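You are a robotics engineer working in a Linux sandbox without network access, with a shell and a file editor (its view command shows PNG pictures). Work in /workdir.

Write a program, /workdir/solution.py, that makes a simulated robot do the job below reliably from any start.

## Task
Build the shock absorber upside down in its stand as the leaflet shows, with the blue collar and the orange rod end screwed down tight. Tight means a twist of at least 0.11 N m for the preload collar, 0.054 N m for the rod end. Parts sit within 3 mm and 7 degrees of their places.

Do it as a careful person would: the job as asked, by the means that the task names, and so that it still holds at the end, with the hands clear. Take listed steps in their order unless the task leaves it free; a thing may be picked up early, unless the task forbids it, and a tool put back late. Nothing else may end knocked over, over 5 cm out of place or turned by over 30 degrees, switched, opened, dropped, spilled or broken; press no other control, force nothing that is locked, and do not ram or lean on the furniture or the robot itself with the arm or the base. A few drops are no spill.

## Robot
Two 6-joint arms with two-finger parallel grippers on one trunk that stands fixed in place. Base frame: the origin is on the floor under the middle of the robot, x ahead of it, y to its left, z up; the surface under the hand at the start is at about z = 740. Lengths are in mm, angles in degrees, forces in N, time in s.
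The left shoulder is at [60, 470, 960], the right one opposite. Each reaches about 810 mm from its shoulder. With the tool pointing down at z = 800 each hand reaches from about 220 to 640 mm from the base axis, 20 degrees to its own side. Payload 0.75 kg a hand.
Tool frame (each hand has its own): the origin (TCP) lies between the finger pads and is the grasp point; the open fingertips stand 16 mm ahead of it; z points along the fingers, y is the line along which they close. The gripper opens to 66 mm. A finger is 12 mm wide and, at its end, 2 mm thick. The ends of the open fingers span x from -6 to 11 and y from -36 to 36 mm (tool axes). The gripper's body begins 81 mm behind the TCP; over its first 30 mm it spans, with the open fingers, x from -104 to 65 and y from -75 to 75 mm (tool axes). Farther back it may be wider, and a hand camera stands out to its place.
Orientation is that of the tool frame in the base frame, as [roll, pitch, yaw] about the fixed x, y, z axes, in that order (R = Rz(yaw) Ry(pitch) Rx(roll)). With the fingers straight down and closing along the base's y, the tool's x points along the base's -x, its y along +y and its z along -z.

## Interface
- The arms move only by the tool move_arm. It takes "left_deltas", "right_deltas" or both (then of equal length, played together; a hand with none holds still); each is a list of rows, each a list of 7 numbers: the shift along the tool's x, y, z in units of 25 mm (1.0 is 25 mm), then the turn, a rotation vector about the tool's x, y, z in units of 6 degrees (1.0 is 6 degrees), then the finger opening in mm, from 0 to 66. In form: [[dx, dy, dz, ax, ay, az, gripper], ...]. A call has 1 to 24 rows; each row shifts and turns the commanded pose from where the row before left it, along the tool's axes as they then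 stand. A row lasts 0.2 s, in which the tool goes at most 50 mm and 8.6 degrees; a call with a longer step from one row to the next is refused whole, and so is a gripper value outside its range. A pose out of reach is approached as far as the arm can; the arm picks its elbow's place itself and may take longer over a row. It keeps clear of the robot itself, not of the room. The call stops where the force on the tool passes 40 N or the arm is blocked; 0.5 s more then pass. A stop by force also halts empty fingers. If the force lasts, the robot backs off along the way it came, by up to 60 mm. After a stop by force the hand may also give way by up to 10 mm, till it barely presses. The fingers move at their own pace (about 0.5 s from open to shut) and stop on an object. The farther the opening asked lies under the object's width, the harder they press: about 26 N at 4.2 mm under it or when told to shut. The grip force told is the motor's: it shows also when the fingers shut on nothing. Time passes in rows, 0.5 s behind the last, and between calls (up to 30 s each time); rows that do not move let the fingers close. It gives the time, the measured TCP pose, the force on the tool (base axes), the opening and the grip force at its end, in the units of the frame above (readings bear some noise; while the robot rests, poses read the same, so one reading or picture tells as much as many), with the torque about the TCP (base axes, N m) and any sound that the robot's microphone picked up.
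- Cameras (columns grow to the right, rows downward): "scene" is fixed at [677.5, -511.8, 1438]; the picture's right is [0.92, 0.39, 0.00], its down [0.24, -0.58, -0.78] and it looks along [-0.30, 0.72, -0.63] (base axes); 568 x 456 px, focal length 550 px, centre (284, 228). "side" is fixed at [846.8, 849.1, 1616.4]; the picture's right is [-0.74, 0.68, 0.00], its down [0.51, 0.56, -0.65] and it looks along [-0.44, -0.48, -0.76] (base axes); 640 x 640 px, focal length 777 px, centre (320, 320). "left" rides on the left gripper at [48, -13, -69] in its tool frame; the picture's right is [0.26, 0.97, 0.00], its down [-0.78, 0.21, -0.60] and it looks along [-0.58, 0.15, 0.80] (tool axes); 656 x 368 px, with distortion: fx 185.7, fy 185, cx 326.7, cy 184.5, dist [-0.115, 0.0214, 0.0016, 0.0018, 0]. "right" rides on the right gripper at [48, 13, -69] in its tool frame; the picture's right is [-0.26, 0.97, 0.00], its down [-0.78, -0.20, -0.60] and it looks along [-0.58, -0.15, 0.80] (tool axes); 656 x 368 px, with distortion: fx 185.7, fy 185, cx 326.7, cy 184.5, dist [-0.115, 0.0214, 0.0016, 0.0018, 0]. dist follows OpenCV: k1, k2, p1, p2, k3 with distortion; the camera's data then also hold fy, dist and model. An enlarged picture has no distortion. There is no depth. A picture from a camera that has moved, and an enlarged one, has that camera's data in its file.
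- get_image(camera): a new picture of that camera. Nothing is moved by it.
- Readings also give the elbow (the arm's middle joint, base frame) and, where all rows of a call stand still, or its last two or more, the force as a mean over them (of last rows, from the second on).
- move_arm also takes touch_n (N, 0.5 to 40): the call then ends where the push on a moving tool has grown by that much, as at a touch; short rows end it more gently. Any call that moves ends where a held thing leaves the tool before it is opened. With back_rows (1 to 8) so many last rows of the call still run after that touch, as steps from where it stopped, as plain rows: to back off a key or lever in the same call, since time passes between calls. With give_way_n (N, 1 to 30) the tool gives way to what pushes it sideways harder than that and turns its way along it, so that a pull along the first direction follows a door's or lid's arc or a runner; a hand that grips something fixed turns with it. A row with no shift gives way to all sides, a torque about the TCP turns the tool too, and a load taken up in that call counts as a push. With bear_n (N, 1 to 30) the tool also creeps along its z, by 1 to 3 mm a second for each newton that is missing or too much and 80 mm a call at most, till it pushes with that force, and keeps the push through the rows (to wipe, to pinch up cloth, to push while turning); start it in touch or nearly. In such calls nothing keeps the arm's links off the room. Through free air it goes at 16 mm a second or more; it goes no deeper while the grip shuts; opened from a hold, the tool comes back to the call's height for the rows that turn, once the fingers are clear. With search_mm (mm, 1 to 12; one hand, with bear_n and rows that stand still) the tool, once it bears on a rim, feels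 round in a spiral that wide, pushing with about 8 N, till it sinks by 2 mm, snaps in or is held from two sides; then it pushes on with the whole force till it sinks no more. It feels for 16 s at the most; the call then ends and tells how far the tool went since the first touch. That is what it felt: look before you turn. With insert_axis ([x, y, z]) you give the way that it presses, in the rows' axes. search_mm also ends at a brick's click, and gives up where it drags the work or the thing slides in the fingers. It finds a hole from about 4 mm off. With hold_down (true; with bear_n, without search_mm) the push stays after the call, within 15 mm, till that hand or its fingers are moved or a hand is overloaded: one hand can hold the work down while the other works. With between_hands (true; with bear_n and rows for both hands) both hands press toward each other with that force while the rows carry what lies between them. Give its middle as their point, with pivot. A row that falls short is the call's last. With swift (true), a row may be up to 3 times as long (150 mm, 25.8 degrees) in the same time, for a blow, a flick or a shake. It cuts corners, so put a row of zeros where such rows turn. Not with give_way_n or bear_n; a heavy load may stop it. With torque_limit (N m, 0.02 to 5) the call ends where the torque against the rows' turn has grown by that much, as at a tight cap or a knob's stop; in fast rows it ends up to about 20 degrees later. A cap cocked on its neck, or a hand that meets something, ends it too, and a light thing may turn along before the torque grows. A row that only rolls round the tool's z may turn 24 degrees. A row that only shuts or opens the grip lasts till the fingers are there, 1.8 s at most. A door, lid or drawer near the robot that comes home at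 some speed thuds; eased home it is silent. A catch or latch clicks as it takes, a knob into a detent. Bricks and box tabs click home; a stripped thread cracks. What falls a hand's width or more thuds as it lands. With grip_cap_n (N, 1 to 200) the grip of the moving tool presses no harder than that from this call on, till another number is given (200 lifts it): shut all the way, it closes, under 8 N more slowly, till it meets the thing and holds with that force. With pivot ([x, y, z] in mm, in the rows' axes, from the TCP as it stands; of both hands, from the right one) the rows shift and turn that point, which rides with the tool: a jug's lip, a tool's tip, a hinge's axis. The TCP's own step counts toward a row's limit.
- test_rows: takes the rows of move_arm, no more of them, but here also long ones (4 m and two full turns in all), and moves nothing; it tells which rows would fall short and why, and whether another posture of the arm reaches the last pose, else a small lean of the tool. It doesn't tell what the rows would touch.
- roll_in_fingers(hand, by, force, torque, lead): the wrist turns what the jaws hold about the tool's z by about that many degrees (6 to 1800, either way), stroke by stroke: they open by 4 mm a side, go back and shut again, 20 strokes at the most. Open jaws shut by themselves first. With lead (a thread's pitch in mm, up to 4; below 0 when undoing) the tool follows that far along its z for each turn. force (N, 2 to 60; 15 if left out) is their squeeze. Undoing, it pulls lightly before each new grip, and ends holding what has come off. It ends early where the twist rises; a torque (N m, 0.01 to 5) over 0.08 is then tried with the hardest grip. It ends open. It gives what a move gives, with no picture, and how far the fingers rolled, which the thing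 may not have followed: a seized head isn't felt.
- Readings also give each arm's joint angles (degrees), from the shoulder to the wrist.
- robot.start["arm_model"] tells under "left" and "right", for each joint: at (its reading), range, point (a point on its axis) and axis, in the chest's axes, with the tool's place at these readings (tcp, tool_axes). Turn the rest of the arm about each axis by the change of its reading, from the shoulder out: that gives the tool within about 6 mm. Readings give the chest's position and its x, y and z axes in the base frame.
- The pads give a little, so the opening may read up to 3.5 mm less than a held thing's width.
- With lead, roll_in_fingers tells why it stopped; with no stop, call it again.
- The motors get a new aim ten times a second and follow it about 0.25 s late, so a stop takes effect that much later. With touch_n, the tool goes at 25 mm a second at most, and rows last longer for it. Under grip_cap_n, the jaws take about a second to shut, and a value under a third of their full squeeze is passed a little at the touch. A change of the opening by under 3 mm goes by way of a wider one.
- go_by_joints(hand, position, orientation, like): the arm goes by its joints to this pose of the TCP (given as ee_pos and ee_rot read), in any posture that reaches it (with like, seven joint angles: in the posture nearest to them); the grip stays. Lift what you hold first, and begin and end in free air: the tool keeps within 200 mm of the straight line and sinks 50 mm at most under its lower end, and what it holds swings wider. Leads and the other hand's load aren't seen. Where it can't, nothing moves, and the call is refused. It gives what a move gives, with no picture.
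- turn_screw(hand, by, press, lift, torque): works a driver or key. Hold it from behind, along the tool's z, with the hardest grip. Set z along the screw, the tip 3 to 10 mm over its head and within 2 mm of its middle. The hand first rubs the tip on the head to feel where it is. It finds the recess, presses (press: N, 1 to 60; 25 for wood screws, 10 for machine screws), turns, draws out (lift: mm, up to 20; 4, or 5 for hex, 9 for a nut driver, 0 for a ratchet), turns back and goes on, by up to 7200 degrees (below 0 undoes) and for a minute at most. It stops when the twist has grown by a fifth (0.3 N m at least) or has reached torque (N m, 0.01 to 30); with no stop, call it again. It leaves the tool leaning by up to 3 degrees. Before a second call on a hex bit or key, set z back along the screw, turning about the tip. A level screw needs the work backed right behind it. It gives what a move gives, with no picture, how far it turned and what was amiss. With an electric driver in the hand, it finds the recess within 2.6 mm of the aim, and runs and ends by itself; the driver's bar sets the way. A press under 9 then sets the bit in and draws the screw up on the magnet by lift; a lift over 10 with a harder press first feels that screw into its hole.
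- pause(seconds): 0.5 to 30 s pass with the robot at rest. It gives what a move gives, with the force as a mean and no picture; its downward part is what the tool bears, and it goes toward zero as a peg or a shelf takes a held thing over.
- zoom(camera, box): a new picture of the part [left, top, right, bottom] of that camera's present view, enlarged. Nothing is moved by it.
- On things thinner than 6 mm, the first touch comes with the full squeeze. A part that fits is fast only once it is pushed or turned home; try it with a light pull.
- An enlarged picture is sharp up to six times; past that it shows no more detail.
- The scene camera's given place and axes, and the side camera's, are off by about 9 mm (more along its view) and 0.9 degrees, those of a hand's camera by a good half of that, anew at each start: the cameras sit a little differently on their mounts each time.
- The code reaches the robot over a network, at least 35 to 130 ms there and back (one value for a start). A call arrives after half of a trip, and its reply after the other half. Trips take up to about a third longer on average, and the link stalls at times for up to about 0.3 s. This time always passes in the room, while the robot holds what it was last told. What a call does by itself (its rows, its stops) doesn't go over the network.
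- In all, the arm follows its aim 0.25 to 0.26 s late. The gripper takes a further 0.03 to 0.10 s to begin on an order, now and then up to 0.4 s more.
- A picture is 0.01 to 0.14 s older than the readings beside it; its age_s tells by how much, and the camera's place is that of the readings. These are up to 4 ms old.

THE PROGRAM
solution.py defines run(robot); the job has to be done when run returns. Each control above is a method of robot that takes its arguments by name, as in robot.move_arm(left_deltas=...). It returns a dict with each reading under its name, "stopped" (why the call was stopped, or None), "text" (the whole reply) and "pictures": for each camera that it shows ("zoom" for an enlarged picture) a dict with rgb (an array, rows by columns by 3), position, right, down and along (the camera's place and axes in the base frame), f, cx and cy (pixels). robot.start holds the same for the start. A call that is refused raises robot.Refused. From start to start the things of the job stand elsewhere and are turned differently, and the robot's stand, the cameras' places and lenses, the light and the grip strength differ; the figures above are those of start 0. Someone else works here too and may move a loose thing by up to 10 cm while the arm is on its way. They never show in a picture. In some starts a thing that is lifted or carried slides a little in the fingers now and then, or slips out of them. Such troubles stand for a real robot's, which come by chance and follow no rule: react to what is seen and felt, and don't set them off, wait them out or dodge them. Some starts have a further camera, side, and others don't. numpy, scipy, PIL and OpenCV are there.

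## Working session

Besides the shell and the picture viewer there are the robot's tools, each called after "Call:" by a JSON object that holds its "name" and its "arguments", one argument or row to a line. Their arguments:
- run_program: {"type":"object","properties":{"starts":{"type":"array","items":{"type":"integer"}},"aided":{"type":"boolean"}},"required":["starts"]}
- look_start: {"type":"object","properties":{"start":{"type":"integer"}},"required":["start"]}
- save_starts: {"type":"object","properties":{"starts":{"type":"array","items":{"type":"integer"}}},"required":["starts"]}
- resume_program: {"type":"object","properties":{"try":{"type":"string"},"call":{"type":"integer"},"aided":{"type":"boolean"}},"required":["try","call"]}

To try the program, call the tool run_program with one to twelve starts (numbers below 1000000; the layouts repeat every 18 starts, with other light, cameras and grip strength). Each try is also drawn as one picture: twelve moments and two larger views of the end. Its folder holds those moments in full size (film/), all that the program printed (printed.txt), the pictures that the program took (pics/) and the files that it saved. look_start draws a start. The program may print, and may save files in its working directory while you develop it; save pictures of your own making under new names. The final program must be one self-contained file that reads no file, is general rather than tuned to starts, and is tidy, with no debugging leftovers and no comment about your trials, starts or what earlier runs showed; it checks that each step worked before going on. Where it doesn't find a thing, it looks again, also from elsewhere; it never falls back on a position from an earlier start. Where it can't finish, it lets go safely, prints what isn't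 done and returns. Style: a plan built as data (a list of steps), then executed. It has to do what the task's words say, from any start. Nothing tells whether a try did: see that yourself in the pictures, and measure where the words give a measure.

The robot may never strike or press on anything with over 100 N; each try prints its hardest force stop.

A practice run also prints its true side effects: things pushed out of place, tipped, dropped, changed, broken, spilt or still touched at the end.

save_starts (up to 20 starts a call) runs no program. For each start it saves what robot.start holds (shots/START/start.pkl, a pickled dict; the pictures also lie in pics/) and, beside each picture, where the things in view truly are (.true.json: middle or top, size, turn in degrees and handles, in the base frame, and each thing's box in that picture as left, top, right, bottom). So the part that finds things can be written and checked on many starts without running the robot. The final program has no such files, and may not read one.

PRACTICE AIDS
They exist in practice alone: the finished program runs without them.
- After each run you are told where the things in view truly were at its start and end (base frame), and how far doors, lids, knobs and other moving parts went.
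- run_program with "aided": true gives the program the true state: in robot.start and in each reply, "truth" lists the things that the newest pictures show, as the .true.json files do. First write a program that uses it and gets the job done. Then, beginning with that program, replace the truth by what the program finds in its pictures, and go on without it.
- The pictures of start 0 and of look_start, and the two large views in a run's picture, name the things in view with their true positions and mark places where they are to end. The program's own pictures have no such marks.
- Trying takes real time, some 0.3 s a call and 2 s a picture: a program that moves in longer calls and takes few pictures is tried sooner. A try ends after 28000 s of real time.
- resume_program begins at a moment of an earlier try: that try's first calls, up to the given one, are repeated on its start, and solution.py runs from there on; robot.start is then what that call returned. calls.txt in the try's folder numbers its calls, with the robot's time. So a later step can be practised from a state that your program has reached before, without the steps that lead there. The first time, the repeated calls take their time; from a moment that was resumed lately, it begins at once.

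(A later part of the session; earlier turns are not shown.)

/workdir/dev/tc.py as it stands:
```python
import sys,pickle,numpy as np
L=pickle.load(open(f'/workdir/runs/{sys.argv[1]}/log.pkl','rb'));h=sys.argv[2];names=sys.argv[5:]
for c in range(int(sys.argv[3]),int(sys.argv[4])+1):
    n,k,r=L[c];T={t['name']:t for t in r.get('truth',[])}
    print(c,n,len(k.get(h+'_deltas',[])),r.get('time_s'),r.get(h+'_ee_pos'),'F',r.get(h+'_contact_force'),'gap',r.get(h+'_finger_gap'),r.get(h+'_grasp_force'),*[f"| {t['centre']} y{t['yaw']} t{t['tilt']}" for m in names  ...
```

```bash
cd /workdir; cat src/40_arm.py; cat dev/tail.py
```

```text
class Arm:
    """One arm: its calibration, its camera, and its motion through the play of its soft joints."""

    PLAY = np.array([0.15, 0.72, 0.38, 0.13, 0.17, 0.15])
    REACH = 597                 # from shoulder to wrist, with the elbow still a little bent
    HULL = np.vstack([np.linspace(*piece.corners[piece.edges.T], 6).reshape(-1, 3) for piece in gripper(45)])

    def __init__(self, robot, hand):
        self.robot, self.hand = robot, hand
        self.linkage = Linkage(robot.start, hand)
        self.side = np.sign(self.linkage.shoulder[1])
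        self.lens = robot.start["pictures"][hand]
        self.told_mount = self.mount = inverse(read_pose(robot.start, hand)) @ camera_pose(self.lens)
        self.offsets = np.zeros(6)
        self.opening = 66.0
        self.load, self.load_pose = None, None
        self.snags = []         # tool poses that have given trouble
        self._read(robot.start)
        self.command, self.play = self.reading, np.zeros(6)

    def _read(self, reply):
        pose = read_pose(reply, self.hand)
        self.reading = self.linkage.angles(pose)
        self.gap = reply[self.hand + "_finger_gap"]
        self.push = reply[self.hand + "_contact_force"][2]
        self.twist = -float(np.dot(reply[self.hand + "_ft_torque"], axis_of(pose)))

    @property
    def angles(self):
        return self.reading + self.offsets

    @property
    def pose(self):
        return self.linkage.pose(self.angles)

    def trim(self, rise):
        """Correct the calibration, the tool being so much higher than it was thought to be."""
        self.offsets = self.offsets + self.linkage.angles(shift(Z * rise) @ self.pose) - self.angles

    def distance(self, points):
        """How far points lie from the shoulder, seen from above."""
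        return norm((points - self.linkage.shoulder)[..., :2])

    def trunk_gap(self, angles):
        """How far the hand stays from the zone round the robot's own platform, which it will not enter."""
        hull = carry(self.linkage.pose(angles - self.offsets), self.HULL)
        return np.maximum(hull[..., 0] - 188, hull[..., 2] - 848).min(-1)

    def strain(self, angles):
        """How awkward postures are; infinite for those that the arm cannot take."""
        q, poses = angles - self.offsets, self.linkage.pose(angles)
        spare = np.minimum(q - self.linkage.low, self.linkage.high - q).min(-1)
        _, _, elbow, forearm, wrist, roll = np.moveaxis(q, -1, 0)
        cost = 3 * ramp(elbow, 45, 22) ** 2 + 3 * ramp(wrist, 40, 15) ** 2 + (forearm / 50) ** 2 + (roll / 150) ** 2
        cost += 3 * ramp(spare, 6, 2)
        for snag in self.snags:
            cost += 4 * (norm(origin(poses - snag)) < 50) * (norm(rotation_vector(poses @ inverse(snag))) < 25)
        return np.where((spare > 2) & (elbow > 15) & (wrist > 15) & (self.trunk_gap(angles) > 0), cost, np.inf)

    def stretch(self, poses):
        """The way from the shoulder to the wrist for tool poses."""
        return carry(poses, -Z * self.linkage.tool) - self.linkage.shoulder

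    def raised(self, pose, height):
        """A pose lifted to a height, and drawn in as far as the arm's reach demands."""
        pose = shift(Z * max(0, height - origin(pose)[2])) @ pose
        stretch = self.stretch(pose)
        excess = norm(stretch[:2]) - np.sqrt(self.REACH ** 2 - stretch[2] ** 2)
        return shift(-unit(stretch * [1, 1, 0]) * max(0, excess)) @ pose

    def reaching(self, poses):
        """Upright tool poses, leant about the pads by the few degrees that the arm's reach may demand."""
        stretch = self.stretch(poses)
        lean = np.clip(np.degrees((norm(stretch) - self.REACH) / self.linkage.tool), 0, 6)
        return turned_about(poses, carry(poses, Z * PAD_Z), unit(np.cross(stretch, Z)) * lean[..., None])

    def _send(self, commands, **options):
        """Play joint commands as rows. Gives the reason if the arm did not get to their end."""
        poses = self.linkage.pose(np.vstack([self.command, commands]))
        steps = inverse(poses[:-1]) @ poses[1:]
        rows = np.c_[origin(steps) / 25, rotation_vector(steps) / 6, np.full(len(steps), self.opening)].round(7)
        lag = self.command - self.reading
        for first in range(0, len(rows), 24):
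            reply = self.robot.move_arm(**{self.hand + "_deltas": rows[first:first + 24].tolist()}, **options)
            self._read(reply)
            self.command = commands[min(first + 24, len(rows)) - 1]
            behind = norm(origin(self.linkage.pose(self.command) - read_pose(reply, self.hand)))
            if reply["stopped"] or "out of reach" in reply["text"] or behind > 45:
                self.command, self.play = self.reading, np.zeros(6)
                return reply["stopped"] or "it fell short"
        self.play = self.play + self.command - self.reading - lag
        return None

    def follow(self, path):
        """Move through joint angles, leading each joint by its play."""
        path = np.clip(path, self.linkage.low + self.offsets + 1, self.linkage.high + self.offsets - 1)
        start, last, play, commands = self.angles, self.angles, self.play, []
        for angles in path:
            moving = abs(angles - last) > 0.04
            play = np.where(moving, np.sign(angles - last) * self.PLAY, play)
            last = np.where(moving, angles, last)
            commands.append(self.command + angles - start + play - self.play)
        stopped = self._send(commands + commands[-1:] * 2)
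        if stopped:
            if self.holds() or not self.load:
                self.snags.append(self.linkage.pose(path[-1]))
            raise Trouble(f"the {self.hand} arm was stopped: {stopped}")
        short = abs(path[-1] - start)[:5].max() < 3
        self.play = np.clip(play + short * (path[-1] - self.angles), -self.PLAY, self.PLAY)

    def move(self, goal, step=25.0):
        """Move the tool straight to a pose."""
        start = self.pose
        rows = max(norm(origin(goal) - origin(start)) / step, norm(rotation_vector(goal @ inverse(start))) / 6)
        self.follow(self.linkage.angles(between(start, goal, np.linspace(0, 1, int(rows) + 2)[1:])))

    def rise(self, height, step=8.0):
        """Go straight up to a height; where the reach ends, lean a little and then draw in."""
        start = self.pose
        lifts = np.linspace(0, max(0, height - origin(start)[2]), int(abs(height - origin(start)[2]) / step) + 2)[1:]
        self.follow(self.linkage.angles(np.array([self.raised(self.reaching(shift(Z * lift) @ start), 0)
                                                  for lift in lifts])))

    def nudge(self, point, sideways, down=0.0):
        """Shift a point of the tool a little, sideways by the joints with least play. Gives how high it is left."""
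        angles = self.linkage.angles(shift(-down * Z) @ self.pose)
        fine = np.eye(6)[[0, 4]]
        rates = (carry(self.linkage.pose(angles + 0.1 * fine), point) - carry(self.linkage.pose(angles), point)) * 10
        angles = angles + np.clip(np.linalg.solve(rates[:, :2].T, sideways[:2]), -1.5, 1.5) @ fine
        self.follow(np.linspace(self.angles, angles, 3 + int(abs(down) / 4))[1:])
        return (carry(self.pose, point) - carry(self.linkage.pose(angles), point))[2]

    def settle(self, goal, point, tolerance=1.0):
        """Correct until a point of the tool is where the pose goal has it."""
        for _ in range(8):
            error = carry(goal, point) - carry(self.pose, point)
            if self.push > 6.5:     # the fingertips have met what lies under them
                goal = shift(Z * max(0, 1.3 - error[2])) @ goal
                self.ease()
                self.move(goal, 4)
            elif abs(error[2]) > 1.2 * tolerance or norm(error[:2]) > 3 * tolerance:
                self.move(goal, 4)
            elif norm(error[:2]) > tolerance:
                self.nudge(point, error)
            else:
                return

    def lower(self, point, line, height, step, tolerance):
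        """Lower a point of the tool along the z axis of the pose line. Gives whether it got to the height."""
        pressed, waited = 0.0, 0
        for _ in range(60):
            here = carry(self.pose, point)
            error = origin(line) + axis_of(line) * (here - origin(line))[2] / axis_of(line)[2] - here
            aside = norm(error) > tolerance and waited < (5 if pressed < 2 else 2)
            stalled = pressed > np.interp(self.push, [7, 8, 13], [8, 2, 0.5])
            if stalled or (here[2] < height + 0.5 and not aside):
                break
            waited = waited + 1 if aside else 0
            down = 0.0 if aside else np.clip(here[2] - height, 1.2, step)
            pressed = max(0.0, pressed + self.nudge(point, error * (norm(error) > 0.4 * tolerance), down) - 0.1 * down)
        reached = carry(self.pose, point)[2] < height + 1.5
        self.ease()
        return reached

    def ease(self):
        """Take back the push that has built up while the tool was held up."""
        play = self.play
        self.bear(min(self.push, 2))
        self.play = play

    def drag(self, way):
        """Pull what the fingers hold along the bench, then take the strain off the arm."""
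        goal, lag, play = shift(way) @ self.pose, self.command - self.reading, self.play
        for _ in range(6):
            if origin(goal - self.pose) @ unit(way) > 6:
                self.move(between(self.pose, goal, [0.7])[0], 4)
        self._send([self.reading + lag])
        self.play = play

    def bear(self, force):
        """Rest the tool on what is under it with so many N; each mm of aim adds about one."""
        for _ in range(4):
            missing = np.clip(force - self.push, -12, 8)
            if abs(missing) < 2:
                break
            self._send([self.linkage.angles(shift(-missing * Z) @ self.linkage.pose(self.command))])

    def roll(self, angle, rate, **options):
        """Turn the tool about its own axis, by rate degrees a row."""
        shares = np.linspace(0, 1, int(abs(angle) / rate) + 2)[1:]
        return self._send(self.command + np.outer(shares, np.eye(6)[5] * angle), **options)

    def grip(self, opening):
        self.opening = float(np.clip(opening, 0, 66))
        self._send([self.command])

    def pinch(self, width):
        """Shut the fingers on a thing so wide, and anew if it has cocked between them."""
        self.grip(0)
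        for _ in range(2):
            if self.gap > width - 0.75:
                self.grip(self.gap + 5)
                self.grip(0)

    def holds(self):
        """Whether the shut fingers stand as wide as their load is."""
        return self.load is not None and -3.8 < self.gap - HANDLING[self.load].width(inverse(self.load_pose)) < 1.2

    def blinds(self):
        return [(self.load.shape, self.pose @ self.load_pose)] if self.load else []

    def release(self, room=20.0):
        self.load = self.load_pose = None
        self.grip(self.gap + room)

    def view(self, box):
        picture = self.robot.zoom(camera=self.hand, box=[int(edge) for edge in box])["pictures"]["zoom"]
        return View(picture, self.pose @ self.mount, [(fingers(self.gap), self.pose)])

    def find_mount(self):
        """Find the camera's true pose on the hand from the outlines of the fingers."""
        sights = []
        for opening in (24, 45, 66):
            self.grip(opening)
            view = self.view((207, 90, 447, 230))
            view.camera, view.blinds = np.eye(4), []
            sights.append((view, fingers(self.gap)))
        shifts = grid(range(-18, 19, 3), range(-18, 19, 3), range(-27, 28, 3))
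        told = inverse(self.told_mount)
        likeness = sum(view.likeness(shape, told, shifts) for view, shape in sights)
        tools = [fit(sights, guess, np.array([8, 8, 8, 0.7, 0.7, 0.7]), guess, 3)
                 for guess in shift(shifts[np.argsort(-likeness)[:8]]) @ told]
        sure, tool = ranked((np.mean([view.agreement(shape, tool) for view, shape in sights]), tool)
                            for tool in tools)[0]
        self.mount = inverse(tool)
        return sure > 0.75

    def look(self, points, margin):
        """A view that takes in these points and so many mm around them."""
        around = (np.reshape(points, (-1, 1, 3)) + margin * np.vstack([np.eye(3), -np.eye(3)])).reshape(-1, 3)
        local = carry(inverse(self.pose @ self.mount), around)
        flat = local[:, :2] / np.maximum(local[:, 2:], 0.4 * norm(local)[:, None])
        squared = (flat ** 2).sum(1, keepdims=True)
        bent = flat * (1 + self.lens["dist"][0] * squared + self.lens["dist"][1] * squared ** 2)
        pixels = bent * self.lens["f"] + [self.lens["cx"], self.lens["cy"]]
        size = np.array(self.lens["rgb"].shape[1::-1])
        low, high = np.clip([pixels.min(0), pixels.max(0)], 0, size)
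        half = np.clip((high - low) / 2, 55, 170)
        middle = np.clip((low + high) / 2, half, size - half)
        return self.view(np.r_[middle - half, middle + half])


def calibrate(sightings):
    """Set the arms' joint offsets from sightings (arm, kind, tool pose, seen pose) of things flat on the bench."""
    arms = list(dict.fromkeys(sighting[0] for sighting in sightings))
    records = [(arm, kind, arm.linkage.angles(tool) - arm.offsets, inverse(tool) @ seen)
               for arm, kind, tool, seen in sightings]

    def residuals(x, scale):
        offsets = dict(zip(arms, x.reshape(-1, 6)))
        misfits = [x / 2.5]
        for landmark in dict.fromkeys(record[1] for record in records):
            poses = np.array([arm.linkage.pose(reading + offsets[arm]) @ local
                              for arm, kind, reading, local in records if kind is landmark])
            free = np.c_[origin(poses)[:, :2], 2 * wrap(yaw_of(poses) - yaw_of(poses[0]), 180)]
            known = np.c_[(origin(poses)[:, 2] - TABLE) / 2, 1.5 * np.degrees(axis_of(poses)[:, :2])]
            misfits.append(2 * scale * softened(np.c_[free - free.mean(0), known], scale).ravel())
        return np.concatenate(misfits)

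    x = np.concatenate([arm.offsets for arm in arms])
    for scale in (30, 4, 1):
        x = least_squares(residuals, x, args=(scale,), max_nfev=15).x
    for arm, offsets in zip(arms, x.reshape(-1, 6)):
        arm.offsets = offsets




# ======================= development only =======================
import pickle, time, traceback
np.set_printoptions(precision=1, suppress=True, linewidth=220)
cv2.setNumThreads(1)
class Log:
    def __init__(s, robot):
        s.r = robot; s.start = robot.start; s.Refused = robot.Refused; s.truth = {}; s.age = {}; s.log = []; s.ev = []; s.log.append(('start', {}, s.slim(robot.start))); s.t = 0
    def slim(s, r):
        for t in r.get('truth', []): s.truth[t['name']] = t; s.age[t['name']] = len(s.log)
        r = {k: v for k, v in r.items()}; r['real'] = time.time(); r['text'] = r['text'][:1800]
        r['pictures'] = {c: {k: (cv2.imencode('.jpg', v[..., ::-1], [1, 96, cv2.IMWRITE_JPEG_SAMPLING_FACTOR, cv2.IMWRITE_JPEG_SAMPLING_FACTOR_444])[1] if k == 'rgb' else v) for k, v in p.items()} for c, p in r.get('pictures', {}).items()}; return r
    def __getattr__(s, n):
        def f(**k):
            if time.time() - T0 > LIMIT or len(TROUBLES) > MOST: raise SystemError('dev limit')
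            r = getattr(s.r, n)(**k); s.log.append((n, k, s.slim(r))); s.t = r.get('time_s', s.t)
            x = [l for l in r['text'].split('\n') if n != 'zoom' and l and not l.startswith(('left_', 'right_', 'chest', 'time_s', 'left joints', 'right joints', 'truth', 'head pan', 'stops so far'))]
            if x: say('   !!', ' / '.join(x)[:260])
            return r
        return f
def say(*a): print(f'{len(LOG.log)-1:4d}', *a)
TN = {'stand': 'shock stand', 'holder': 'shock parts holder'}
def versus(kind, pose):
    if pose is None: return 'none'
    t = LOG.truth.get(TN.get(kind.name, kind.name)); m = kind.middle(pose)
    s = f'{m} y{yaw_of(pose):.1f} t{angle_between(axis_of(pose), Z):.1f}'
    return s + (f" | err {m - t['centre']} y{t['yaw']:.0f} t{t['tilt']}{'' if LOG.age[t['name']] >= len(LOG.log)-2 else ' (old)'}" if t else '')
DEPTH = [0]
_spot, _refine, _view = spot, refine, Arm.view
def spot(view, kind, *a):
    DEPTH[0] += 1; r = _spot(view, kind, *a); DEPTH[0] -= 1; return r
def refine(view, kind, *a, **k):
    r = _refine(view, kind, *a, **k)
    if not DEPTH[0]:
        say(f'      see {kind.name} {r[0]:.2f}', versus(kind, r[1]))
        LOG.ev.append(dict(call=view.call, kind=kind.name, merit=r[0], pose=r[1], camera=view.camera, args=a, kw=k, blinds=[(next((K.name for K in (STAND, *PARTS) if K.shape is sh), view.gap), P) for sh, P in view.blinds]))
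    return r
def view_(self, box):
    v = _view(self, box); v.call = len(LOG.log) - 1; v.gap = self.gap; LOG.log[-1][2]['camera'] = v.camera; LOG.log[-1][2]['tool'] = self.pose; return v
Arm.view = view_
def trace(cls, name, after, before=None):
    f = getattr(cls, name)
    def g(self, *a, **k):
        if before: say(before(self, *a))
        r = f(self, *a, **k); x = after and after(self, r, *a)
        if x: say(x)
        return r
    setattr(cls, name, g)
TR = []
def _l(s, r, point, line, height, *a):
    x = f'      lower to {height:.1f} {r} ' + ' '.join(f'({p[0]:.1f},{p[1]:.1f},{p[2] + origin(line)[2] - height:.1f}|{F:.0f})' for P, F in TR for p in [carry(inverse(line) @ P, point)]); return x
_lower, _settle = Arm.lower, Arm.settle
def lower_(s, *a): TR.clear(); r = _lower(s, *a); say(_l(s, r, *a)); return r
def settle_(s, goal, point, *a):
    TR.clear(); TR.append((s.pose, 0)); _settle(s, goal, point, *a); say('      settle', *[carry(P, point) - carry(goal, point) for P, F in TR], f'ang {angle_between(axis_of(goal), axis_of(s.pose)):.1f} F{TR[-1][1]:.0f}')
Arm.lower, Arm.settle = lower_, settle_
def _s(s, r, *a):
    e = LOG.log[-1][2]; TR.append((s.pose, e[s.hand + '_contact_force'][2])); e['qc'] = s.command; e['q'] = s.reading
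trace(Arm, '_send', _s)
trace(Arm, 'grip', lambda s, r, o: f'      grip {s.hand} {o:.0f} -> {s.gap}' if o == 0 else '')
TW = []
trace(Arm, 'roll', lambda s, r, *a: TW.append(f'{s.angles[5]:.0f}:{s.twist:.2f}/{s.push:.0f}' + ('S' if r else '')))
def rel(kind):
    T = LOG.truth
    return f"rel {wrap(T[kind.name]['yaw'] - T['shock body']['yaw'])} z {T[kind.name]['centre'][2]} stand {T['shock stand']['yaw']}" if T else ''
trace(Job, 'leave', None, lambda s, a: f'    leave {a.load.name} ' + rel(a.load))
def _w(s, r, arm, h, *a): kind = COLLAR if h is HANDLING[COLLAR] else ROD_END; x = f'    wind {r} {s.turned[kind]:.0f} {rel(kind)} gap {arm.gap} ' + ' '.join(TW); TW.clear(); return x
trace(Job, 'pull_tight', _w)
trace(Job, 'choose_grasp', lambda s, g, k: f'    grasp {k.name} {g.cost:.1f} ' + (f'{g.arm.hand} direct={g.direct} lean {angle_between(axis_of(g.grip), -Z):.0f} q {g.arm.linkage.angles(g.place @ g.grip).round()}' if g.arm else ''))
trace(Job, 'recognise', lambda s, r, k, v: f'    recognise {k.name} {r} ' + versus(k, s.places.get(k)))
trace(Job, 'examine_shaft', lambda s, r, a: f'      shaft tip off {carry(inverse(s.bench.seated(BODY)) @ s.places[BODY], Z * 115)} ' + versus(BODY, s.places[BODY]))
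trace(Job, 'examine_load', lambda s, r, a: f'      in hand {carry(a.load_pose, Z * HANDLING[a.load].hold)} axis {np.degrees(axis_of(a.load_pose)[:2])} gap {a.gap}')
trace(Job, 'travel', lambda s, r, a, g: f'    travel {a.hand} {origin(g).round()} err {origin(a.pose) - origin(g)} q {a.angles.round()}')
for _n in ('set_down', 'insert'): trace(Job, _n, None, lambda s, a, _n=_n: f'  {_n} {a.load.name}')
_perform, _run = perform, run
def perform(robot, job, step):
    say(f'STEP {step.what}  t={LOG.t:.0f} real={time.time() - T0:.0f} cpu={time.process_time():.0f} slid={job.bench.slid}')
    fake = np.zeros(3)
    if step.what.startswith('keep the stand') and layout_of() in FORCE:
        B = job.bench; fake = 49 * unit(B.slid if norm(B.slid) > 20 else (origin(B.places[STAND]) - [420, 130, 0]) * [1, 1, 0]) - B.slid; B.slid += fake
    r = _perform(robot, job, step); job.bench.slid -= fake
    if step.action.__name__ == 'calibrate': say('offsets', *[(a.offsets * 10).round() / 10 for a in job.arms])
    return r and step.what != STOP_AFTER
def run(robot):
    global LOG, T0
    LOG = Log(robot); T0 = time.time()
    try: _run(LOG)
    except Exception: print(traceback.format_exc())
    finally: pickle.dump(LOG.log, open('log.pkl', 'wb')); pickle.dump(LOG.ev, open('ev.pkl', 'wb'))
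_print = print
def print(*a):
    _print(*a, file=open('trace.txt', 'a'))
    if not str(a[0])[:4].strip().isdigit(): _print(*a); TROUBLES.append(a)
STANDS = {0: [352.0, 237.0], 1: [459.0, 65.0], 2: [482.0, 187.0], 3: [375.0, 115.0], 4: [447.0, 132.0], 5: [487.0, 139.0], 6: [393.0, 208.0], 7: [467.0, 225.0], 8: [436.0, 225.0], 9: [502.0, 119.0], 10: [425.0, 242.0], 11: [363.0, 130.0], 12: [455.0, 183.0], 13: [465.0, 11.0], 14: [341.0, 84.0], 15: [413.0, 109.0], 16: [381.0, 127.0], 17: [346.0, 226.0]}
_move = Arm.move
def move_(arm, goal, step=25.0):
    if arm.load and step == 10 and 'truth' in LOG.start:
        t = next((t for l in LOG.log for t in l[2].get('truth', []) if t['name'] == 'shock stand'))
        layout = min(STANDS, key=lambda k: norm(np.array(STANDS[k]) - t['centre'][:2]))
        if arm.load in FAKE.get(layout, []):
            FAKE[layout].remove(arm.load); a = 1.7 * layout + len(FAKE[layout]); side = (6 + 6 * (arm.load is BODY)) * np.array([np.cos(a), np.sin(a), -.5])
            _move(arm, shift(side) @ goal @ turn(Y, 7), 10); say('   !! FAKE DROP', arm.load.name, origin(arm.pose))
            arm.grip(arm.gap + 6); _move(arm, shift(Z * 45) @ arm.pose); arm.grip(0); raise Trouble('fake drop')
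    _move(arm, goal, step)
Arm.move = move_
trace(Arm, 'trim', lambda s, r, d: f'      trim {s.hand} {d:.1f}')
trace(Arm, 'drag', lambda s, r, w: f'      drag {w} to {origin(s.pose)}', lambda s, w: f'      drag from {origin(s.pose)}')
def layout_of():
    t = next((t for l in LOG.log for t in l[2].get('truth', []) if t['name'] == 'shock stand'), None)
    return t and min(STANDS, key=lambda k: norm(np.array(STANDS[k]) - t['centre'][:2]))
FORCE = range(18)
FAKE = {}
TROUBLES = []; LIMIT = 4000; MOST = 8
```

```bash
cd /workdir; awk '$1+0>=340 && $1+0<=420' runs/033_start153/trace.txt | cut -c1-330
```

```text
 342       drag [-73.9 -18.1   0. ] to [426.4 102.5 774.5]
 345       see stand 0.80 [430.1 104.6 755.1] y45.3 t0.1 | err [-4.9  1.6  0.1] y46 t0
 345 STEP put the bump stop on  t=654 real=1322 cpu=149 slid=[-66.3 -16.4   0. ]
 345     grasp bump stop 17.6 right direct=False lean 5 q [ 50. -21.  42.  -5.  70. -80.]
 351     travel right [430. -44. 851.] err [-4.8  3.3 -8.3] q [ 52. -26.  37.  -6.  81. -79.]
 352       see bump stop 0.68 [439.9 -50.3 745.6] y176.4 t0.0 | err [-5.1  0.7 -5.4] y-150 t0
 352       see bump stop 0.90 [439.8 -51.4 750.9] y0.0 t0.1 | err [-5.2 -0.4 -0.1] y-150 t0
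 352       see bump stop 0.43 [439.7 -53.3 752.9] y-2.6 t97.5 | err [-5.3 -2.3  1.9] y-150 t0
 352       see bump stop 0.39 [440.  -51.3 752.9] y37.9 t76.8 | err [-5.  -0.3  1.9] y-150 t0
 352       see bump stop 0.39 [440.  -51.2 752.9] y50.2 t74.5 | err [-5.  -0.2  1.9] y-150 t0
 352       see bump stop 0.22 [440.1 -51.8 753.3] y93.6 t89.5 | err [-4.9 -0.8  2.3] y-150 t0
 352       see bump stop 0.32 [438.6 -51.8 752.5] y127.8 t95.0 | err [-6.4 -0.8  1.5] y-150 t0
 352       see bump stop 0.39 [439.7 -51.3 752.9] y152.3 t102.7 | err [-5.3 -0.3  1.9] y-150 t0
 352     grasp bump stop 4.2 left direct=True lean 20 q [-51. -15.  32. -11.  56.  33.]
 358     travel left [434. -20. 849.] err [ 2.2 -1.2 -9.5] q [-50. -28.  43. -11.  59.  34.]
 360       see bump stop 0.97 [439.1 -50.9 752.1] y115.1 t0.1 | err [-5.9  0.1  1.1] y-150 t0
 361       settle [-1.   2.7  7.5] [ 0.3 -0.5  0.3] ang 0.2 F2
 366       settle [1.6 1.3 6. ] [ 0.6 -1.8  0.5] [ 0.7 -1.6 -0.3] [ 0.5 -1.4 -0.2] [-0.4 -0.1 -0.4] ang 0.2 F4
 367       see bump stop 0.95 [438.6 -49.6 752.3] y113.2 t0.4 | err [-5.4  0.4  1.3] y-150 t0
 368       settle [ 0.1 -1.5 -0.6] [-0.4 -0.7 -0.7] ang 0.3 F4
 369       grip left 0 -> 13.2
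 370       see bump stop 0.00 none
 370       see bump stop 0.47 [440.3 -54.6 753.5] y116.4 t8.8 | err [-3.7 -8.6 -4.5] y-140 t16
 370       in hand [ 3.4  0.  11.2] axis [-19.3   0.1] gap 13.2
 370       trim left -0.1
 372       see bump stop 0.00 none
 372       see bump stop 0.57 [434.3 -43.9 784.1] y116.3 t8.4 | err [-4.7 -0.9 -0.9] y-141 t15
 372       in hand [ 2.3 -0.1  6.4] axis [-10.    0.1] gap 13.2
 372   insert bump stop
 374     travel left [447.  89. 901.] err [-1.5  1.7  1.8] q [-45. -45.  61.   0.  64.   0.]
 375       see bump stop 0.53 [443.9  91.8 896.2] y150.2 t0.6 | err [-6.1  0.8 -0.8] y-108 t18
 375       see bump stop 0.53 [443.8  91.9 896.4] y150.3 t2.7 | err [-6.2  0.9 -0.6] y-108 t18
 375       in hand [ 2.9 -0.   5.2] axis [-11.1   0.1] gap 13.0
 376       see stand 0.96 [429.4 104.6 755.2] y45.7 t0.0 | err [-5.6  1.6  0.2] y46 t0
 377       shaft tip off [ -0.1   0.2 115. ] [429.2 104.7 812.7] y45.7 t0.0 | err [-5.8  0.7 -0.3] y-134 t0
 382       lower to 875.2 True (-0.3,0.3,9.2|-1) (-1.2,-0.6,7.1|1) (0.2,-1.5,3.1|2) (0.5,-0.1,-0.9|2)
 383       see bump stop 0.53 [429.7 104.7 879.3] y150.9 t0.8 | err [-5.3  0.7 -0.7] y-107 t17
 383       see bump stop 0.53 [429.7 104.8 879.4] y150.9 t0.6 | err [-5.3  0.8 -0.6] y-107 t17
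 383       in hand [ 2.7 -0.2  5.5] axis [-10.6   0. ] gap 13.0
 389       lower to 866.2 True (0.5,-0.6,4.5|2) (-0.5,0.2,3.1|2) (-0.4,2.3,-1.3|3) (0.5,1.2,-1.7|2) (0.8,0.7,-2.1|3) (0.2,0.0,-2.2|2)
 394       lower to 832.5 False (-0.9,-2.2,27.9|7) (-0.3,-1.6,26.5|8) (-0.1,-0.4,20.4|10) (0.2,1.8,20.0|5) (-0.2,2.9,20.1|3)
 395       see bump stop 0.73 [426.4 107.  859.8] y151.1 t5.1 | err [-6.6  1.  -0.2] y-110 t7
 395       see bump stop 0.73 [426.4 107.  859.8] y151.1 t5.2 | err [-6.6  1.  -0.2] y-110 t7
 395       in hand [ 2.9 -0.2  3.5] axis [-16.2   0. ] gap 12.0
 397     travel left [441.  84. 898.] err [ 0.  -0.1  2.3] q [-44. -48.  67.  -5.  55.  18.]
 398       see bump stop 0.83 [440.4  85.7 895.7] y135.7 t2.5 | err [-6.6  0.7 -0.3] y-125 t4
 398       in hand [ 3.  -0.2  3.5] axis [-13.9  -0.1] gap 12.0
 399       see stand 0.82 [429.3 105.  755.5] y45.7 t0.0 | err [-5.7  2.   0.5] y46 t0
 400       shaft tip off [ -0.2   0.3 115. ] [429.1 105.  813. ] y45.7 t0.1 | err [ -3.9  -3.  -15. ] y-134 t1
 405       lower to 875.5 True (-0.3,0.4,3.8|3) (0.5,1.9,-1.7|2) (0.6,1.7,-5.2|1) (-0.1,-0.5,-4.8|1)
 406       see bump stop 0.74 [429.3 104.5 875.8] y135.6 t0.6 | err [-6.7  1.5 -0.2] y-125 t4
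 406       see bump stop 0.74 [429.3 104.5 875.8] y135.6 t0.5 | err [-6.7  1.5 -0.2] y-125 t4
 406       in hand [ 2.9 -0.2  3.7] axis [-13.9  -0.2] gap 12.0
 412       lower to 866.5 True (-0.1,-1.0,3.7|2) (-0.3,0.9,3.0|0) (0.0,-0.3,3.3|0) (-0.3,1.6,-2.1|2) (-0.7,1.8,-4.5|1) (0.6,-0.1,-5.2|1)
 415       lower to 832.8 True (0.2,-0.7,18.6|3) (0.7,0.0,7.6|2) (-0.0,1.9,-3.0|2)
 419       lower to 827.3 True (0.1,1.2,0.5|1) (0.1,2.9,-4.7|2) (0.6,1.7,-5.4|3) (-0.2,0.6,-6.0|1)
 420       see bump stop 0.70 [429.1 104.6 825.8] y135.8 t0.9 | err [-5.9  0.6 -1.2] y-125 t4
 420       see bump stop 0.79 [429.5 104.1 825.5] y135.9 t6.9 | err [-5.5  0.1 -1.5] y-125 t4
 420       in hand [1.6 0.1 5.1] axis [-21.   -0.2] gap 12.0
 420     leave bump stop rel 8.0 z 827.0 stand 46.0
```

```bash
cd /workdir; cat src/10_shapes.py | sed -n 60,223p
```

```text
    return Piece(carry(at, circle(r0, z0)), carry(at, circle(r1, z1)), colour)


def drum(z0, z1, radius, colour=None, at=np.eye(4)):
    return cone(z0, z1, radius, radius, colour, at)


def hole(z, radius, at=np.eye(4)):
    return drum(z, z, radius, None, at)


def slab(z0, z1, length, width, colour=None, radius=0.0, at=np.eye(4)):
    return Piece(carry(at, rectangle(length, width, z0, radius)),
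                 carry(at, rectangle(length, width, z1, radius)), colour)


def tag(profile, thickness, colour):
    """A flat piece standing in the x-z plane; profile lists (z, half width) from below."""
    z, half = np.transpose(profile)
    ring = np.c_[np.r_[half, -half[::-1]], np.zeros(2 * len(z)), np.r_[z, z[::-1]]]
    return Piece(ring + Y * thickness / 2, ring - Y * thickness / 2, colour)


# A finger's cross-sections: z, middle x, half width, inner and outer face beyond half the opening.
FINGER = np.array([[-45.0, -1.56, 21.82, 5.75, 28.22], [15.81, 3.23, 4.99, -0.05, 1.66]])
PAD_Z = 12.0                    # how far ahead of the TCP things are gripped


def fingers(gap):
    """The two fingers, in the tool's frame."""
    rings = [rectangle(2 * half, outer - inner, z) + [x, (gap + inner + outer) / 2, 0]
             for z, x, half, inner, outer in FINGER]
    return [Piece(*rings, "dark"), Piece(*(ring[::-1] * [1, -1, 1] for ring in rings), "dark")]


def gripper(gap):
    """The whole hand, in the tool's frame: fingers, their roots, rail, motor, camera and wrist."""
    roots = [slab(-75, -45, 66, 30, at=shift(Y * side * (gap / 2 + 20))) for side in (-1, 1)]
    return fingers(gap) + roots + [slab(-100, -75, 74, 154), slab(-138, -90, 76, 54, at=shift(X * -68)),
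                                   slab(-100, -55, 36, 64, at=shift(X * 48)), slab(-225, -100, 70, 70)]


@dataclass(frozen=True, eq=False)
class Kind:
    """A thing of the job. Its origin is the middle of its foot, z is up when it is in its place."""

    name: str
    shape: list
    radius: float
    height: float
    colour: str                 # the patch by which it is spotted: colour, middle and radius
    patch: tuple
    patch_radius: float
    contrast: float = 0.9       # the likeness to expect of it
    yaws: tuple = (0,)          # the ways to try it standing
    lying: tuple = ()           # the ways to try it lying
    reversible: bool = False    # whether both ends are alike
    rolls: tuple = (0,)         # the sides on which it may lie

    def corners(self):
        return np.vstack([piece.corners for piece in self.shape])

    def middle(self, pose):
        return carry(pose, Z * self.height / 2)

    def may_lean(self):
        """Whether it is flat enough to rest aslant on an edge."""
        return self.height < self.radius < 20

    def attitudes(self, aslant=False):
        """The ways in which it may rest on the plane z = 0, with its middle over the origin."""
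        poses = [turn(Z, yaw) for yaw in self.yaws]
        poses += [turn(Z, yaw) @ turn(X, 90) @ turn(Z, roll) for yaw, roll in product(self.lying, self.rolls)]
        if aslant and self.may_lean():
            poses += [turn(Z, yaw) @ turn(X, 22) for yaw in range(0, 360, 45)] + [FLIP]
        return [shift(-np.r_[self.middle(pose)[:2], carry(pose, self.corners())[:, 2].min()]) @ pose
                for pose in poses]


FLIP, DOWN = turn(X, 180), turn(Y, 180)
PAGE = shift(Y * -94) @ turn(X, 62)

STAND = Kind("stand", [slab(1.5, 12.8, 95.7, 71.8, "dark", 8), slab(12.8, 12.8, 95.7, 71.8, None, 8),
                       slab(14, 30, 30.9, 24.9, "blue"), slab(30, 30, 30.9, 24.9)],
             57, 30, "blue", (0, 0, 22), 14, 0.45, tuple(range(0, 180, 10)))
HOLDER = Kind("holder", [slab(0, 6, 176, 116, "grey", 2), slab(6, 21, 25.7, 19.5, at=shift([-50, 32.2, 0])),
                         drum(6, 14.8, 9.5, at=shift([8.4, 32.2, 0])), drum(6, 12, 1.5, at=shift([56.4, -30, 0]))],
              105, 21, "red", (-50, 32.2, 26), 10, 0.06, tuple(range(0, 360, 4)))
LEAFLET = Kind("leaflet", [slab(-3, 0, 420, 297, at=PAGE @ shift(Y * 154)),
                           slab(0.2, 0.2, 92.4, 70.6, "dark", 8, PAGE @ shift([99.8, 42.6, 0])),
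                           slab(0.3, 0.3, 15.7, 8.7, "orange", 0, PAGE @ shift([99.8, 42.6, 0]))],
               230, 265, "orange", carry(PAGE, [99.8, 42.6, 0]), 7, 0.4, tuple(range(-150, -20, 10)))
TAB = [slab(0.5, 15, 14, 7.8, "red")] + [hole(3.95, 2.75, shift(Z * 5.6) @ turn(X, side)) for side in (-90, 90)]
DAMPER = [drum(15, 24.4, 12, "red"), drum(24.4, 65.6, 10.05), cone(65.6, 70.7, 10.05, 6.55), hole(70.7, 6.55),
          drum(70.7, 113.6, 2), cone(113.6, 115, 2, 0.7)]
BODY = Kind("shock body", TAB + DAMPER, 12, 115, "red", (0, 0, 18), 10, 0.45, (0, 90), tuple(range(0, 360, 15)))
COLLAR = Kind("preload collar", [drum(0.1, 8.9, 15.95, "blue"), hole(8.9, 10.4), hole(-0.1, 10.4, FLIP)],
              16, 9, "blue", (0, 0, 5), 18, 0.7, (0,), tuple(range(0, 180, 30)), True)
BUMP_STOP = Kind("bump stop", [drum(0.7, 9.8, 7.03, "cream"), hole(9.8, 7.03), hole(10, 2.3),
                               hole(-0.7, 7.03, FLIP), hole(-0.5, 2.3, FLIP)],
                 7, 10.5, "cream", (0, 0, 5), 7, 0.6, (0,), tuple(range(0, 180, 30)), True)
SPRING = Kind("coil spring", [drum(0.85, 63.15, 12.7, "yellow"), hole(63.15, 11.1), hole(-0.85, 11.1, FLIP)],
              13, 64, "yellow", (0, 0, 34), 18, 0.55, (0,), tuple(range(0, 180, 15)), True)
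SEAT = Kind("spring seat", [drum(0, 4, 9.1, "dark"), drum(4, 11.5, 14.4, "dark"), hole(11.5, 14.4), hole(11.8, 2.9),
                            hole(0, 9.1, FLIP), hole(0, 2.8, FLIP)],
            14.4, 12, "dark", (0, 0, 7), 14, 0.35, (0,), tuple(range(0, 360, 30)))
ROD_END = Kind("rod end", [drum(0, 8.5, 6, "orange"),
                           tag([(8.5, 5.8), (15, 7.8), (21, 7.9), (24, 7.05), (26.6, 4.9)], 7.7, "orange"),
                           hole(3.85, 3.4, shift(Z * 18.4) @ turn(X, 90)),
                           hole(3.85, 3.4, shift(Z * 18.4) @ turn(X, -90))],
               8, 26.6, "orange", (0, 0, 15), 9, 0.5, tuple(range(0, 180, 30)), tuple(range(0, 360, 30)),
               rolls=(0, 90))
PARTS = (BODY, COLLAR, BUMP_STOP, SPRING, SEAT, ROD_END)


@dataclass(frozen=True)
class Handling:
    """How a thing is gripped and where it goes."""

    widths: tuple               # across its x and y where it is gripped
    hold: float                 # height over its foot at which the pads take it
    level: float                # height of its foot over the bench when it is in its place
    caught: float               # height over its place below which it can no longer fall off
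    lean: int                   # how far the hand may lean while it puts the thing there
    rights: float = 0.0         # the tilt from which it safely rights itself when set down
    pad_x: float = 3.0          # where across the pads its axis goes
    thread: float = 0.0         # length of its thread
    pitch: float = 0.0
    twist: float = 0.0          # N m with which it is pulled tight, well over what the task asks
    press: float = 0.0          # N with which the stand is held down meanwhile

    def is_round(self):
        return self.widths[0] == self.widths[1]

    def grips(self, lean, shallower=0.0):
        """The tool's poses in the thing's frame, from each side on which it can be gripped."""
        sides = np.arange(0, 360, 15 if self.is_round() else 90)
        return shift(Z * self.hold) @ turn(Z, sides) @ turn(Y, lean) @ DOWN @ shift(-self.pad() - Z * shallower)

    def winding(self):
        """The angle by which it has to be screwed."""
        return 360 * self.thread / self.pitch

    def pad(self):
        return np.array([self.pad_x, 0, PAD_Z])

    def opening(self):
        return max(self.widths) + 14

    def width(self, grip):
        return np.where(abs(grip[..., 0, 1]) > 0.7, *self.widths)


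HANDLING = {
    STAND: Handling((32, 26), 23, 0, 0, 45),
    BODY: Handling((20, 20), 50, 15, 5, 35),
    COLLAR: Handling((32, 32), 5.5, 40.8, 34, 20, 30, pad_x=2.0, thread=3, pitch=1, twist=0.25, press=15),
    BUMP_STOP: Handling((14, 14), 6, 86.3, 36, 20, 20),
    SPRING: Handling((26, 26), 48, 49.5, 25, 20),
    SEAT: Handling((29, 29), 7, 109.3, 13, 20, 30),
    ROD_END: Handling((16, 8), 16.5, 122.5, 5.5, 0, 10, pad_x=0.5, thread=3, pitch=0.5, twist=0.14, press=7),
}
```

```bash
cd /workdir/dev; export OMP_NUM_THREADS=1 OPENBLAS_NUM_THREADS=1; python tc.py 033_start153 left 366 404 "bump stop,shock body,shock stand" 2>&1 | cut -c1-300; cat ../runs/033_start153/printed.txt | head -20
```

```text
366 move_arm 4 729.7 [441.9, -54.5, 766.6] F [-0.7, -0.6, 3.6] gap 27.9 0.4
367 zoom 0 None None F None gap None None
368 move_arm 4 731.3 [441.4, -53.8, 766.5] F [7.1, -10.7, 3.7] gap 27.9 0.2
369 move_arm 1 732.3 [442.5, -52.1, 766.6] F [-1.4, 1.3, 3.1] gap 13.2 33.2
370 zoom 0 None None F None gap None None
371 move_arm 6 734.8 [438.1, -48.6, 793.4] F [1.5, -1.3, -4.4] gap 13.2 32.7
372 zoom 0 None None F None gap None None
373 move_arm 24 741.1 [451.5, 73.1, 900.9] F [6.4, -8.0, -1.4] gap 13.0 33.1
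374 move_arm 4 742.5 [449.9, 85.4, 904.6] F [6.4, -7.5, -1.4] gap 13.0 32.9
375 zoom 0 None None F None gap None None
376 zoom 0 None None F None gap None None
377 zoom 0 None None F None gap None None
378 move_arm 5 745.2 [435.1, 99.9, 897.7] F [6.8, -7.0, -1.2] gap 13.0 33.3
379 move_arm 4 746.6 [434.8, 98.1, 898.2] F [5.5, -4.5, -0.7] gap 13.0 32.4
380 move_arm 5 748.2 [434.8, 96.9, 896.1] F [0.8, 0.4, 1.1] gap 13.0 33.7
381 move_arm 5 749.9 [436.4, 97.3, 892.1] F [1.1, -0.7, 1.7] gap 13.0 32.6
382 move_arm 4 751.3 [435.7, 98.5, 888.1] F [-0.5, 0.7, 2.5] gap 13.0 33.0
383 zoom 0 None None F None gap None None
384 move_arm 4 753.3 [435.9, 98.4, 884.7] F [0.7, -0.3, 2.2] gap 13.0 33.7
385 move_arm 4 754.7 [434.6, 98.3, 883.3] F [1.5, -2.5, 2.4] gap 13.0 32.8
386 move_arm 4 756.1 [433.3, 99.7, 878.8] F [-0.5, -0.3, 2.8] gap 13.0 32.6
387 move_arm 4 757.6 [434.7, 99.6, 878.5] F [-0.5, 0.8, 2.5] gap 13.0 32.9
388 move_arm 4 759.0 [435.2, 99.5, 878.1] F [0.0, 0.0, 2.8] gap 13.0 33.2
389 move_arm 4 760.4 [435.2, 98.6, 878.0] F [-0.3, 0.0, 1.7] gap 13.0 32.6
390 move_arm 6 762.2 [435.9, 96.4, 874.5] F [2.0, -0.3, 7.0] gap 12.3 33.1
391 move_arm 4 763.7 [435.9, 97.2, 873.1] F [0.8, -1.0, 7.6] gap 12.2 32.9
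392 move_arm 6 765.5 [435.3, 98.1, 866.9] F [1.2, -0.5, 9.5] gap 12.0 33.2
393 move_arm 1 766.5 [434.0, 99.8, 866.4] F [1.8, -2.7, 5.0] gap 12.0 32.8
394 move_arm 1 767.3 [433.0, 100.2, 866.5] F [-0.2, -1.1, 3.1] gap 12.0 33.6
395 zoom 0 None None F None gap None None
396 move_arm 6 769.8 [432.1, 101.6, 895.8] F [1.1, -0.2, -2.6] gap 12.0 33.2
397 move_arm 12 772.9 [446.3, 79.3, 903.1] F [0.4, -0.6, 2.1] gap 12.0 32.7
398 zoom 0 None None F None gap None None
399 zoom 0 None None F None gap None None
400 zoom 0 None None F None gap None None
401 move_arm 5 775.1 [435.7, 97.7, 894.6] F [4.9, -5.5, -2.6] gap 12.0 33.0
402 move_arm 5 776.9 [434.6, 98.3, 891.7] F [-0.2, -0.9, 2.8] gap 12.0 33.0
403 move_arm 4 778.3 [434.2, 99.9, 886.2] F [0.6, -0.1, 2.1] gap 12.0 33.5
404 move_arm 4 779.7 [434.5, 99.8, 882.6] F [-4.0, 2.8, 1.4] gap 12.0 32.8
keep the stand within reach: the fingers missed the stand
put the bump stop on: the bump stop is not where it was
put the bump stop on: the bump stop is not where it was
put the bump stop on: the bump stop is not where it was
put the bump stop on: cannot find the bump stop
put the bump stop on: the bump stop is not where it was
put the bump stop on: the bump stop is not where it was
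Not done: put the bump stop on; put the coil spring on; put the spring seat on; put the rod end on; screw the rod end tight; look the finished shock over; take the hands clear
```

```bash
cd /workdir/dev; cat tc.py; cat sum.py; grep -h -B3 -A0 "grip .* 0 -> " ../runs/03[03]*/trace.txt | head -20
```

```text
import sys,pickle,numpy as np
L=pickle.load(open(f'/workdir/runs/{sys.argv[1]}/log.pkl','rb'));h=sys.argv[2];names=sys.argv[5:]
for c in range(int(sys.argv[3]),int(sys.argv[4])+1):
    n,k,r=L[c];T={t['name']:t for t in r.get('truth',[])}
    print(c,n,len(k.get(h+'_deltas',[])),r.get('time_s'),r.get(h+'_ee_pos'),'F',r.get(h+'_contact_force'),'gap',r.get(h+'_finger_gap'),r.get(h+'_grasp_force'),*[f"| {t['centre']} y{t['yaw']} t{t['tilt']}" for m in names for nn,t in T.items() if m in nn])
from lib import *
import re
for d in sorted(glob.glob(f'/workdir/runs/{sys.argv[1]}_start*'),key=lambda d:int(d.split('start')[1])):
    s=int(d.split('start')[1]);tr=open(d+'/trace.txt').read().split('\n');L=pickle.load(open(d+'/log.pkl','rb'))
    print(f"== {s} L{s%18} real {L[-1][2]['real']-L[0][2]['real']:.0f} grip {max(l[2].get('left_grasp_force',0) for l in L):.0f}",[l for l in tr if 'STEP' in l][-1].split()[-1],[l[12:] for l in tr if 'offsets' in l])
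    last='0'
    for l in tr:
        if l[:4].strip().isdigit():
            last=l[:4]
            if '!!' in l: print('  ',l[:170])
        elif l and 'is built' not in l: print('  ',last,'TROUBLE',l[:100])
    if 'truth' in L[0][2]:
        for n in ('preload collar','rod end'):
            i=[k for k,l in enumerate(tr) if 'leave '+n in l]
            if i:
                j=[l for l in tr[i[-1]:] if 'wind True' in l]
                if j: print('   ',n,'short by',wrap(float(j[0].split('rel ')[1].split()[0])-float(tr[i[-1]].split('rel ')[1].split()[0])),' '.join(j[0].split()[-9:]))
        T={}
        for i,(n,k,r) in enumerate(L):
            for t in [t for t in r.get('truth',[]) if t['name'] in NAMES.values()]:
                o=T.get(t['name']);T[t['name']]=(i,t)
                if o and 'left_ee_pos' in r and norm(np.array(t['centre'])-o[1]['centre'])>12:
                    near=min(norm(np.array(t['centre'])-r[h+'_ee_pos'])+1000*(r[h+'_grasp_force']<5) for h in ('left','right'))
                    if near>70: print('    MOVED',t['name'],o[0],o[1]['centre'],'->',i,t['centre'],t.get('tilt'))
 100       settle [ 0.9 -0.9  6.9] [-0.5 -0.4 -1.4] [ 0.6  0.4 -1.9] [-1.2  1.6 -4.4] [-0.6  1.1 -0.9] [ 0.8 -0.7  0.3] [ 1.  -0.8  0.8] [ 0.  -0.   2.7] [ 0.1 -0.3  2.1] ang 0.1 F3
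 101       see shock body 0.76 [471.7   3.3 804.8] y-85.9 t0.2 | err [0.7 3.3 0.8] y-86 t0
 103       settle [0.  0.2 1.7] [ 0.4 -1.4  1.8] [ 0.5 -0.8  0.2] ang 0.2 F2
 104       grip left 0 -> 18.5
--
 149       settle [1.8 0.5 7.7] [-0.8 -0.6 -1.2] [-0.2 -0.4  0.2] ang 0.1 F-4
 150       see preload collar 0.79 [ 495.7 -281.6  744.8] y-39.6 t0.2 | err [4.7 3.4 0.8] y36 t0
 150       settle [-0.1  0.  -0.1] ang 0.1 F0
 151       grip right 0 -> 30.0
--
 177       settle [0.6 0.6 3.8] [ 0.3 -0.6  0.1] ang 0.3 F5
 178       see preload collar 0.78 [307.5   3.3 745.3] y-155.3 t0.2 | err [1.5 4.3 1.3] y44 t0
 178       settle [ 0.4 -0.7 -0.8] ang 0.3 F0
 179       grip left 0 -> 30.0
--
 224       see stand 0.84 [380.9 131.2 755.5] y-14.4 t0.0 | err [-0.1  4.2  0.5] y166 t0
 225       see preload collar 0.55 [380.5 131.5 788.7] y-14.4 t0.3 | err [0.5 3.5 0.7] y-14 t0
 230       settle [-1.5 -2.4 13.1] [ 0.2 -1.3  0.7] [-1.1  2.  -1.4] [-1.8  1.7 -3. ] [-0.3 -0.3 -3. ] [ 0.9 -0.2  0.3] ang 0.4 F-2
 231       grip left 0 -> 30.0
--
```

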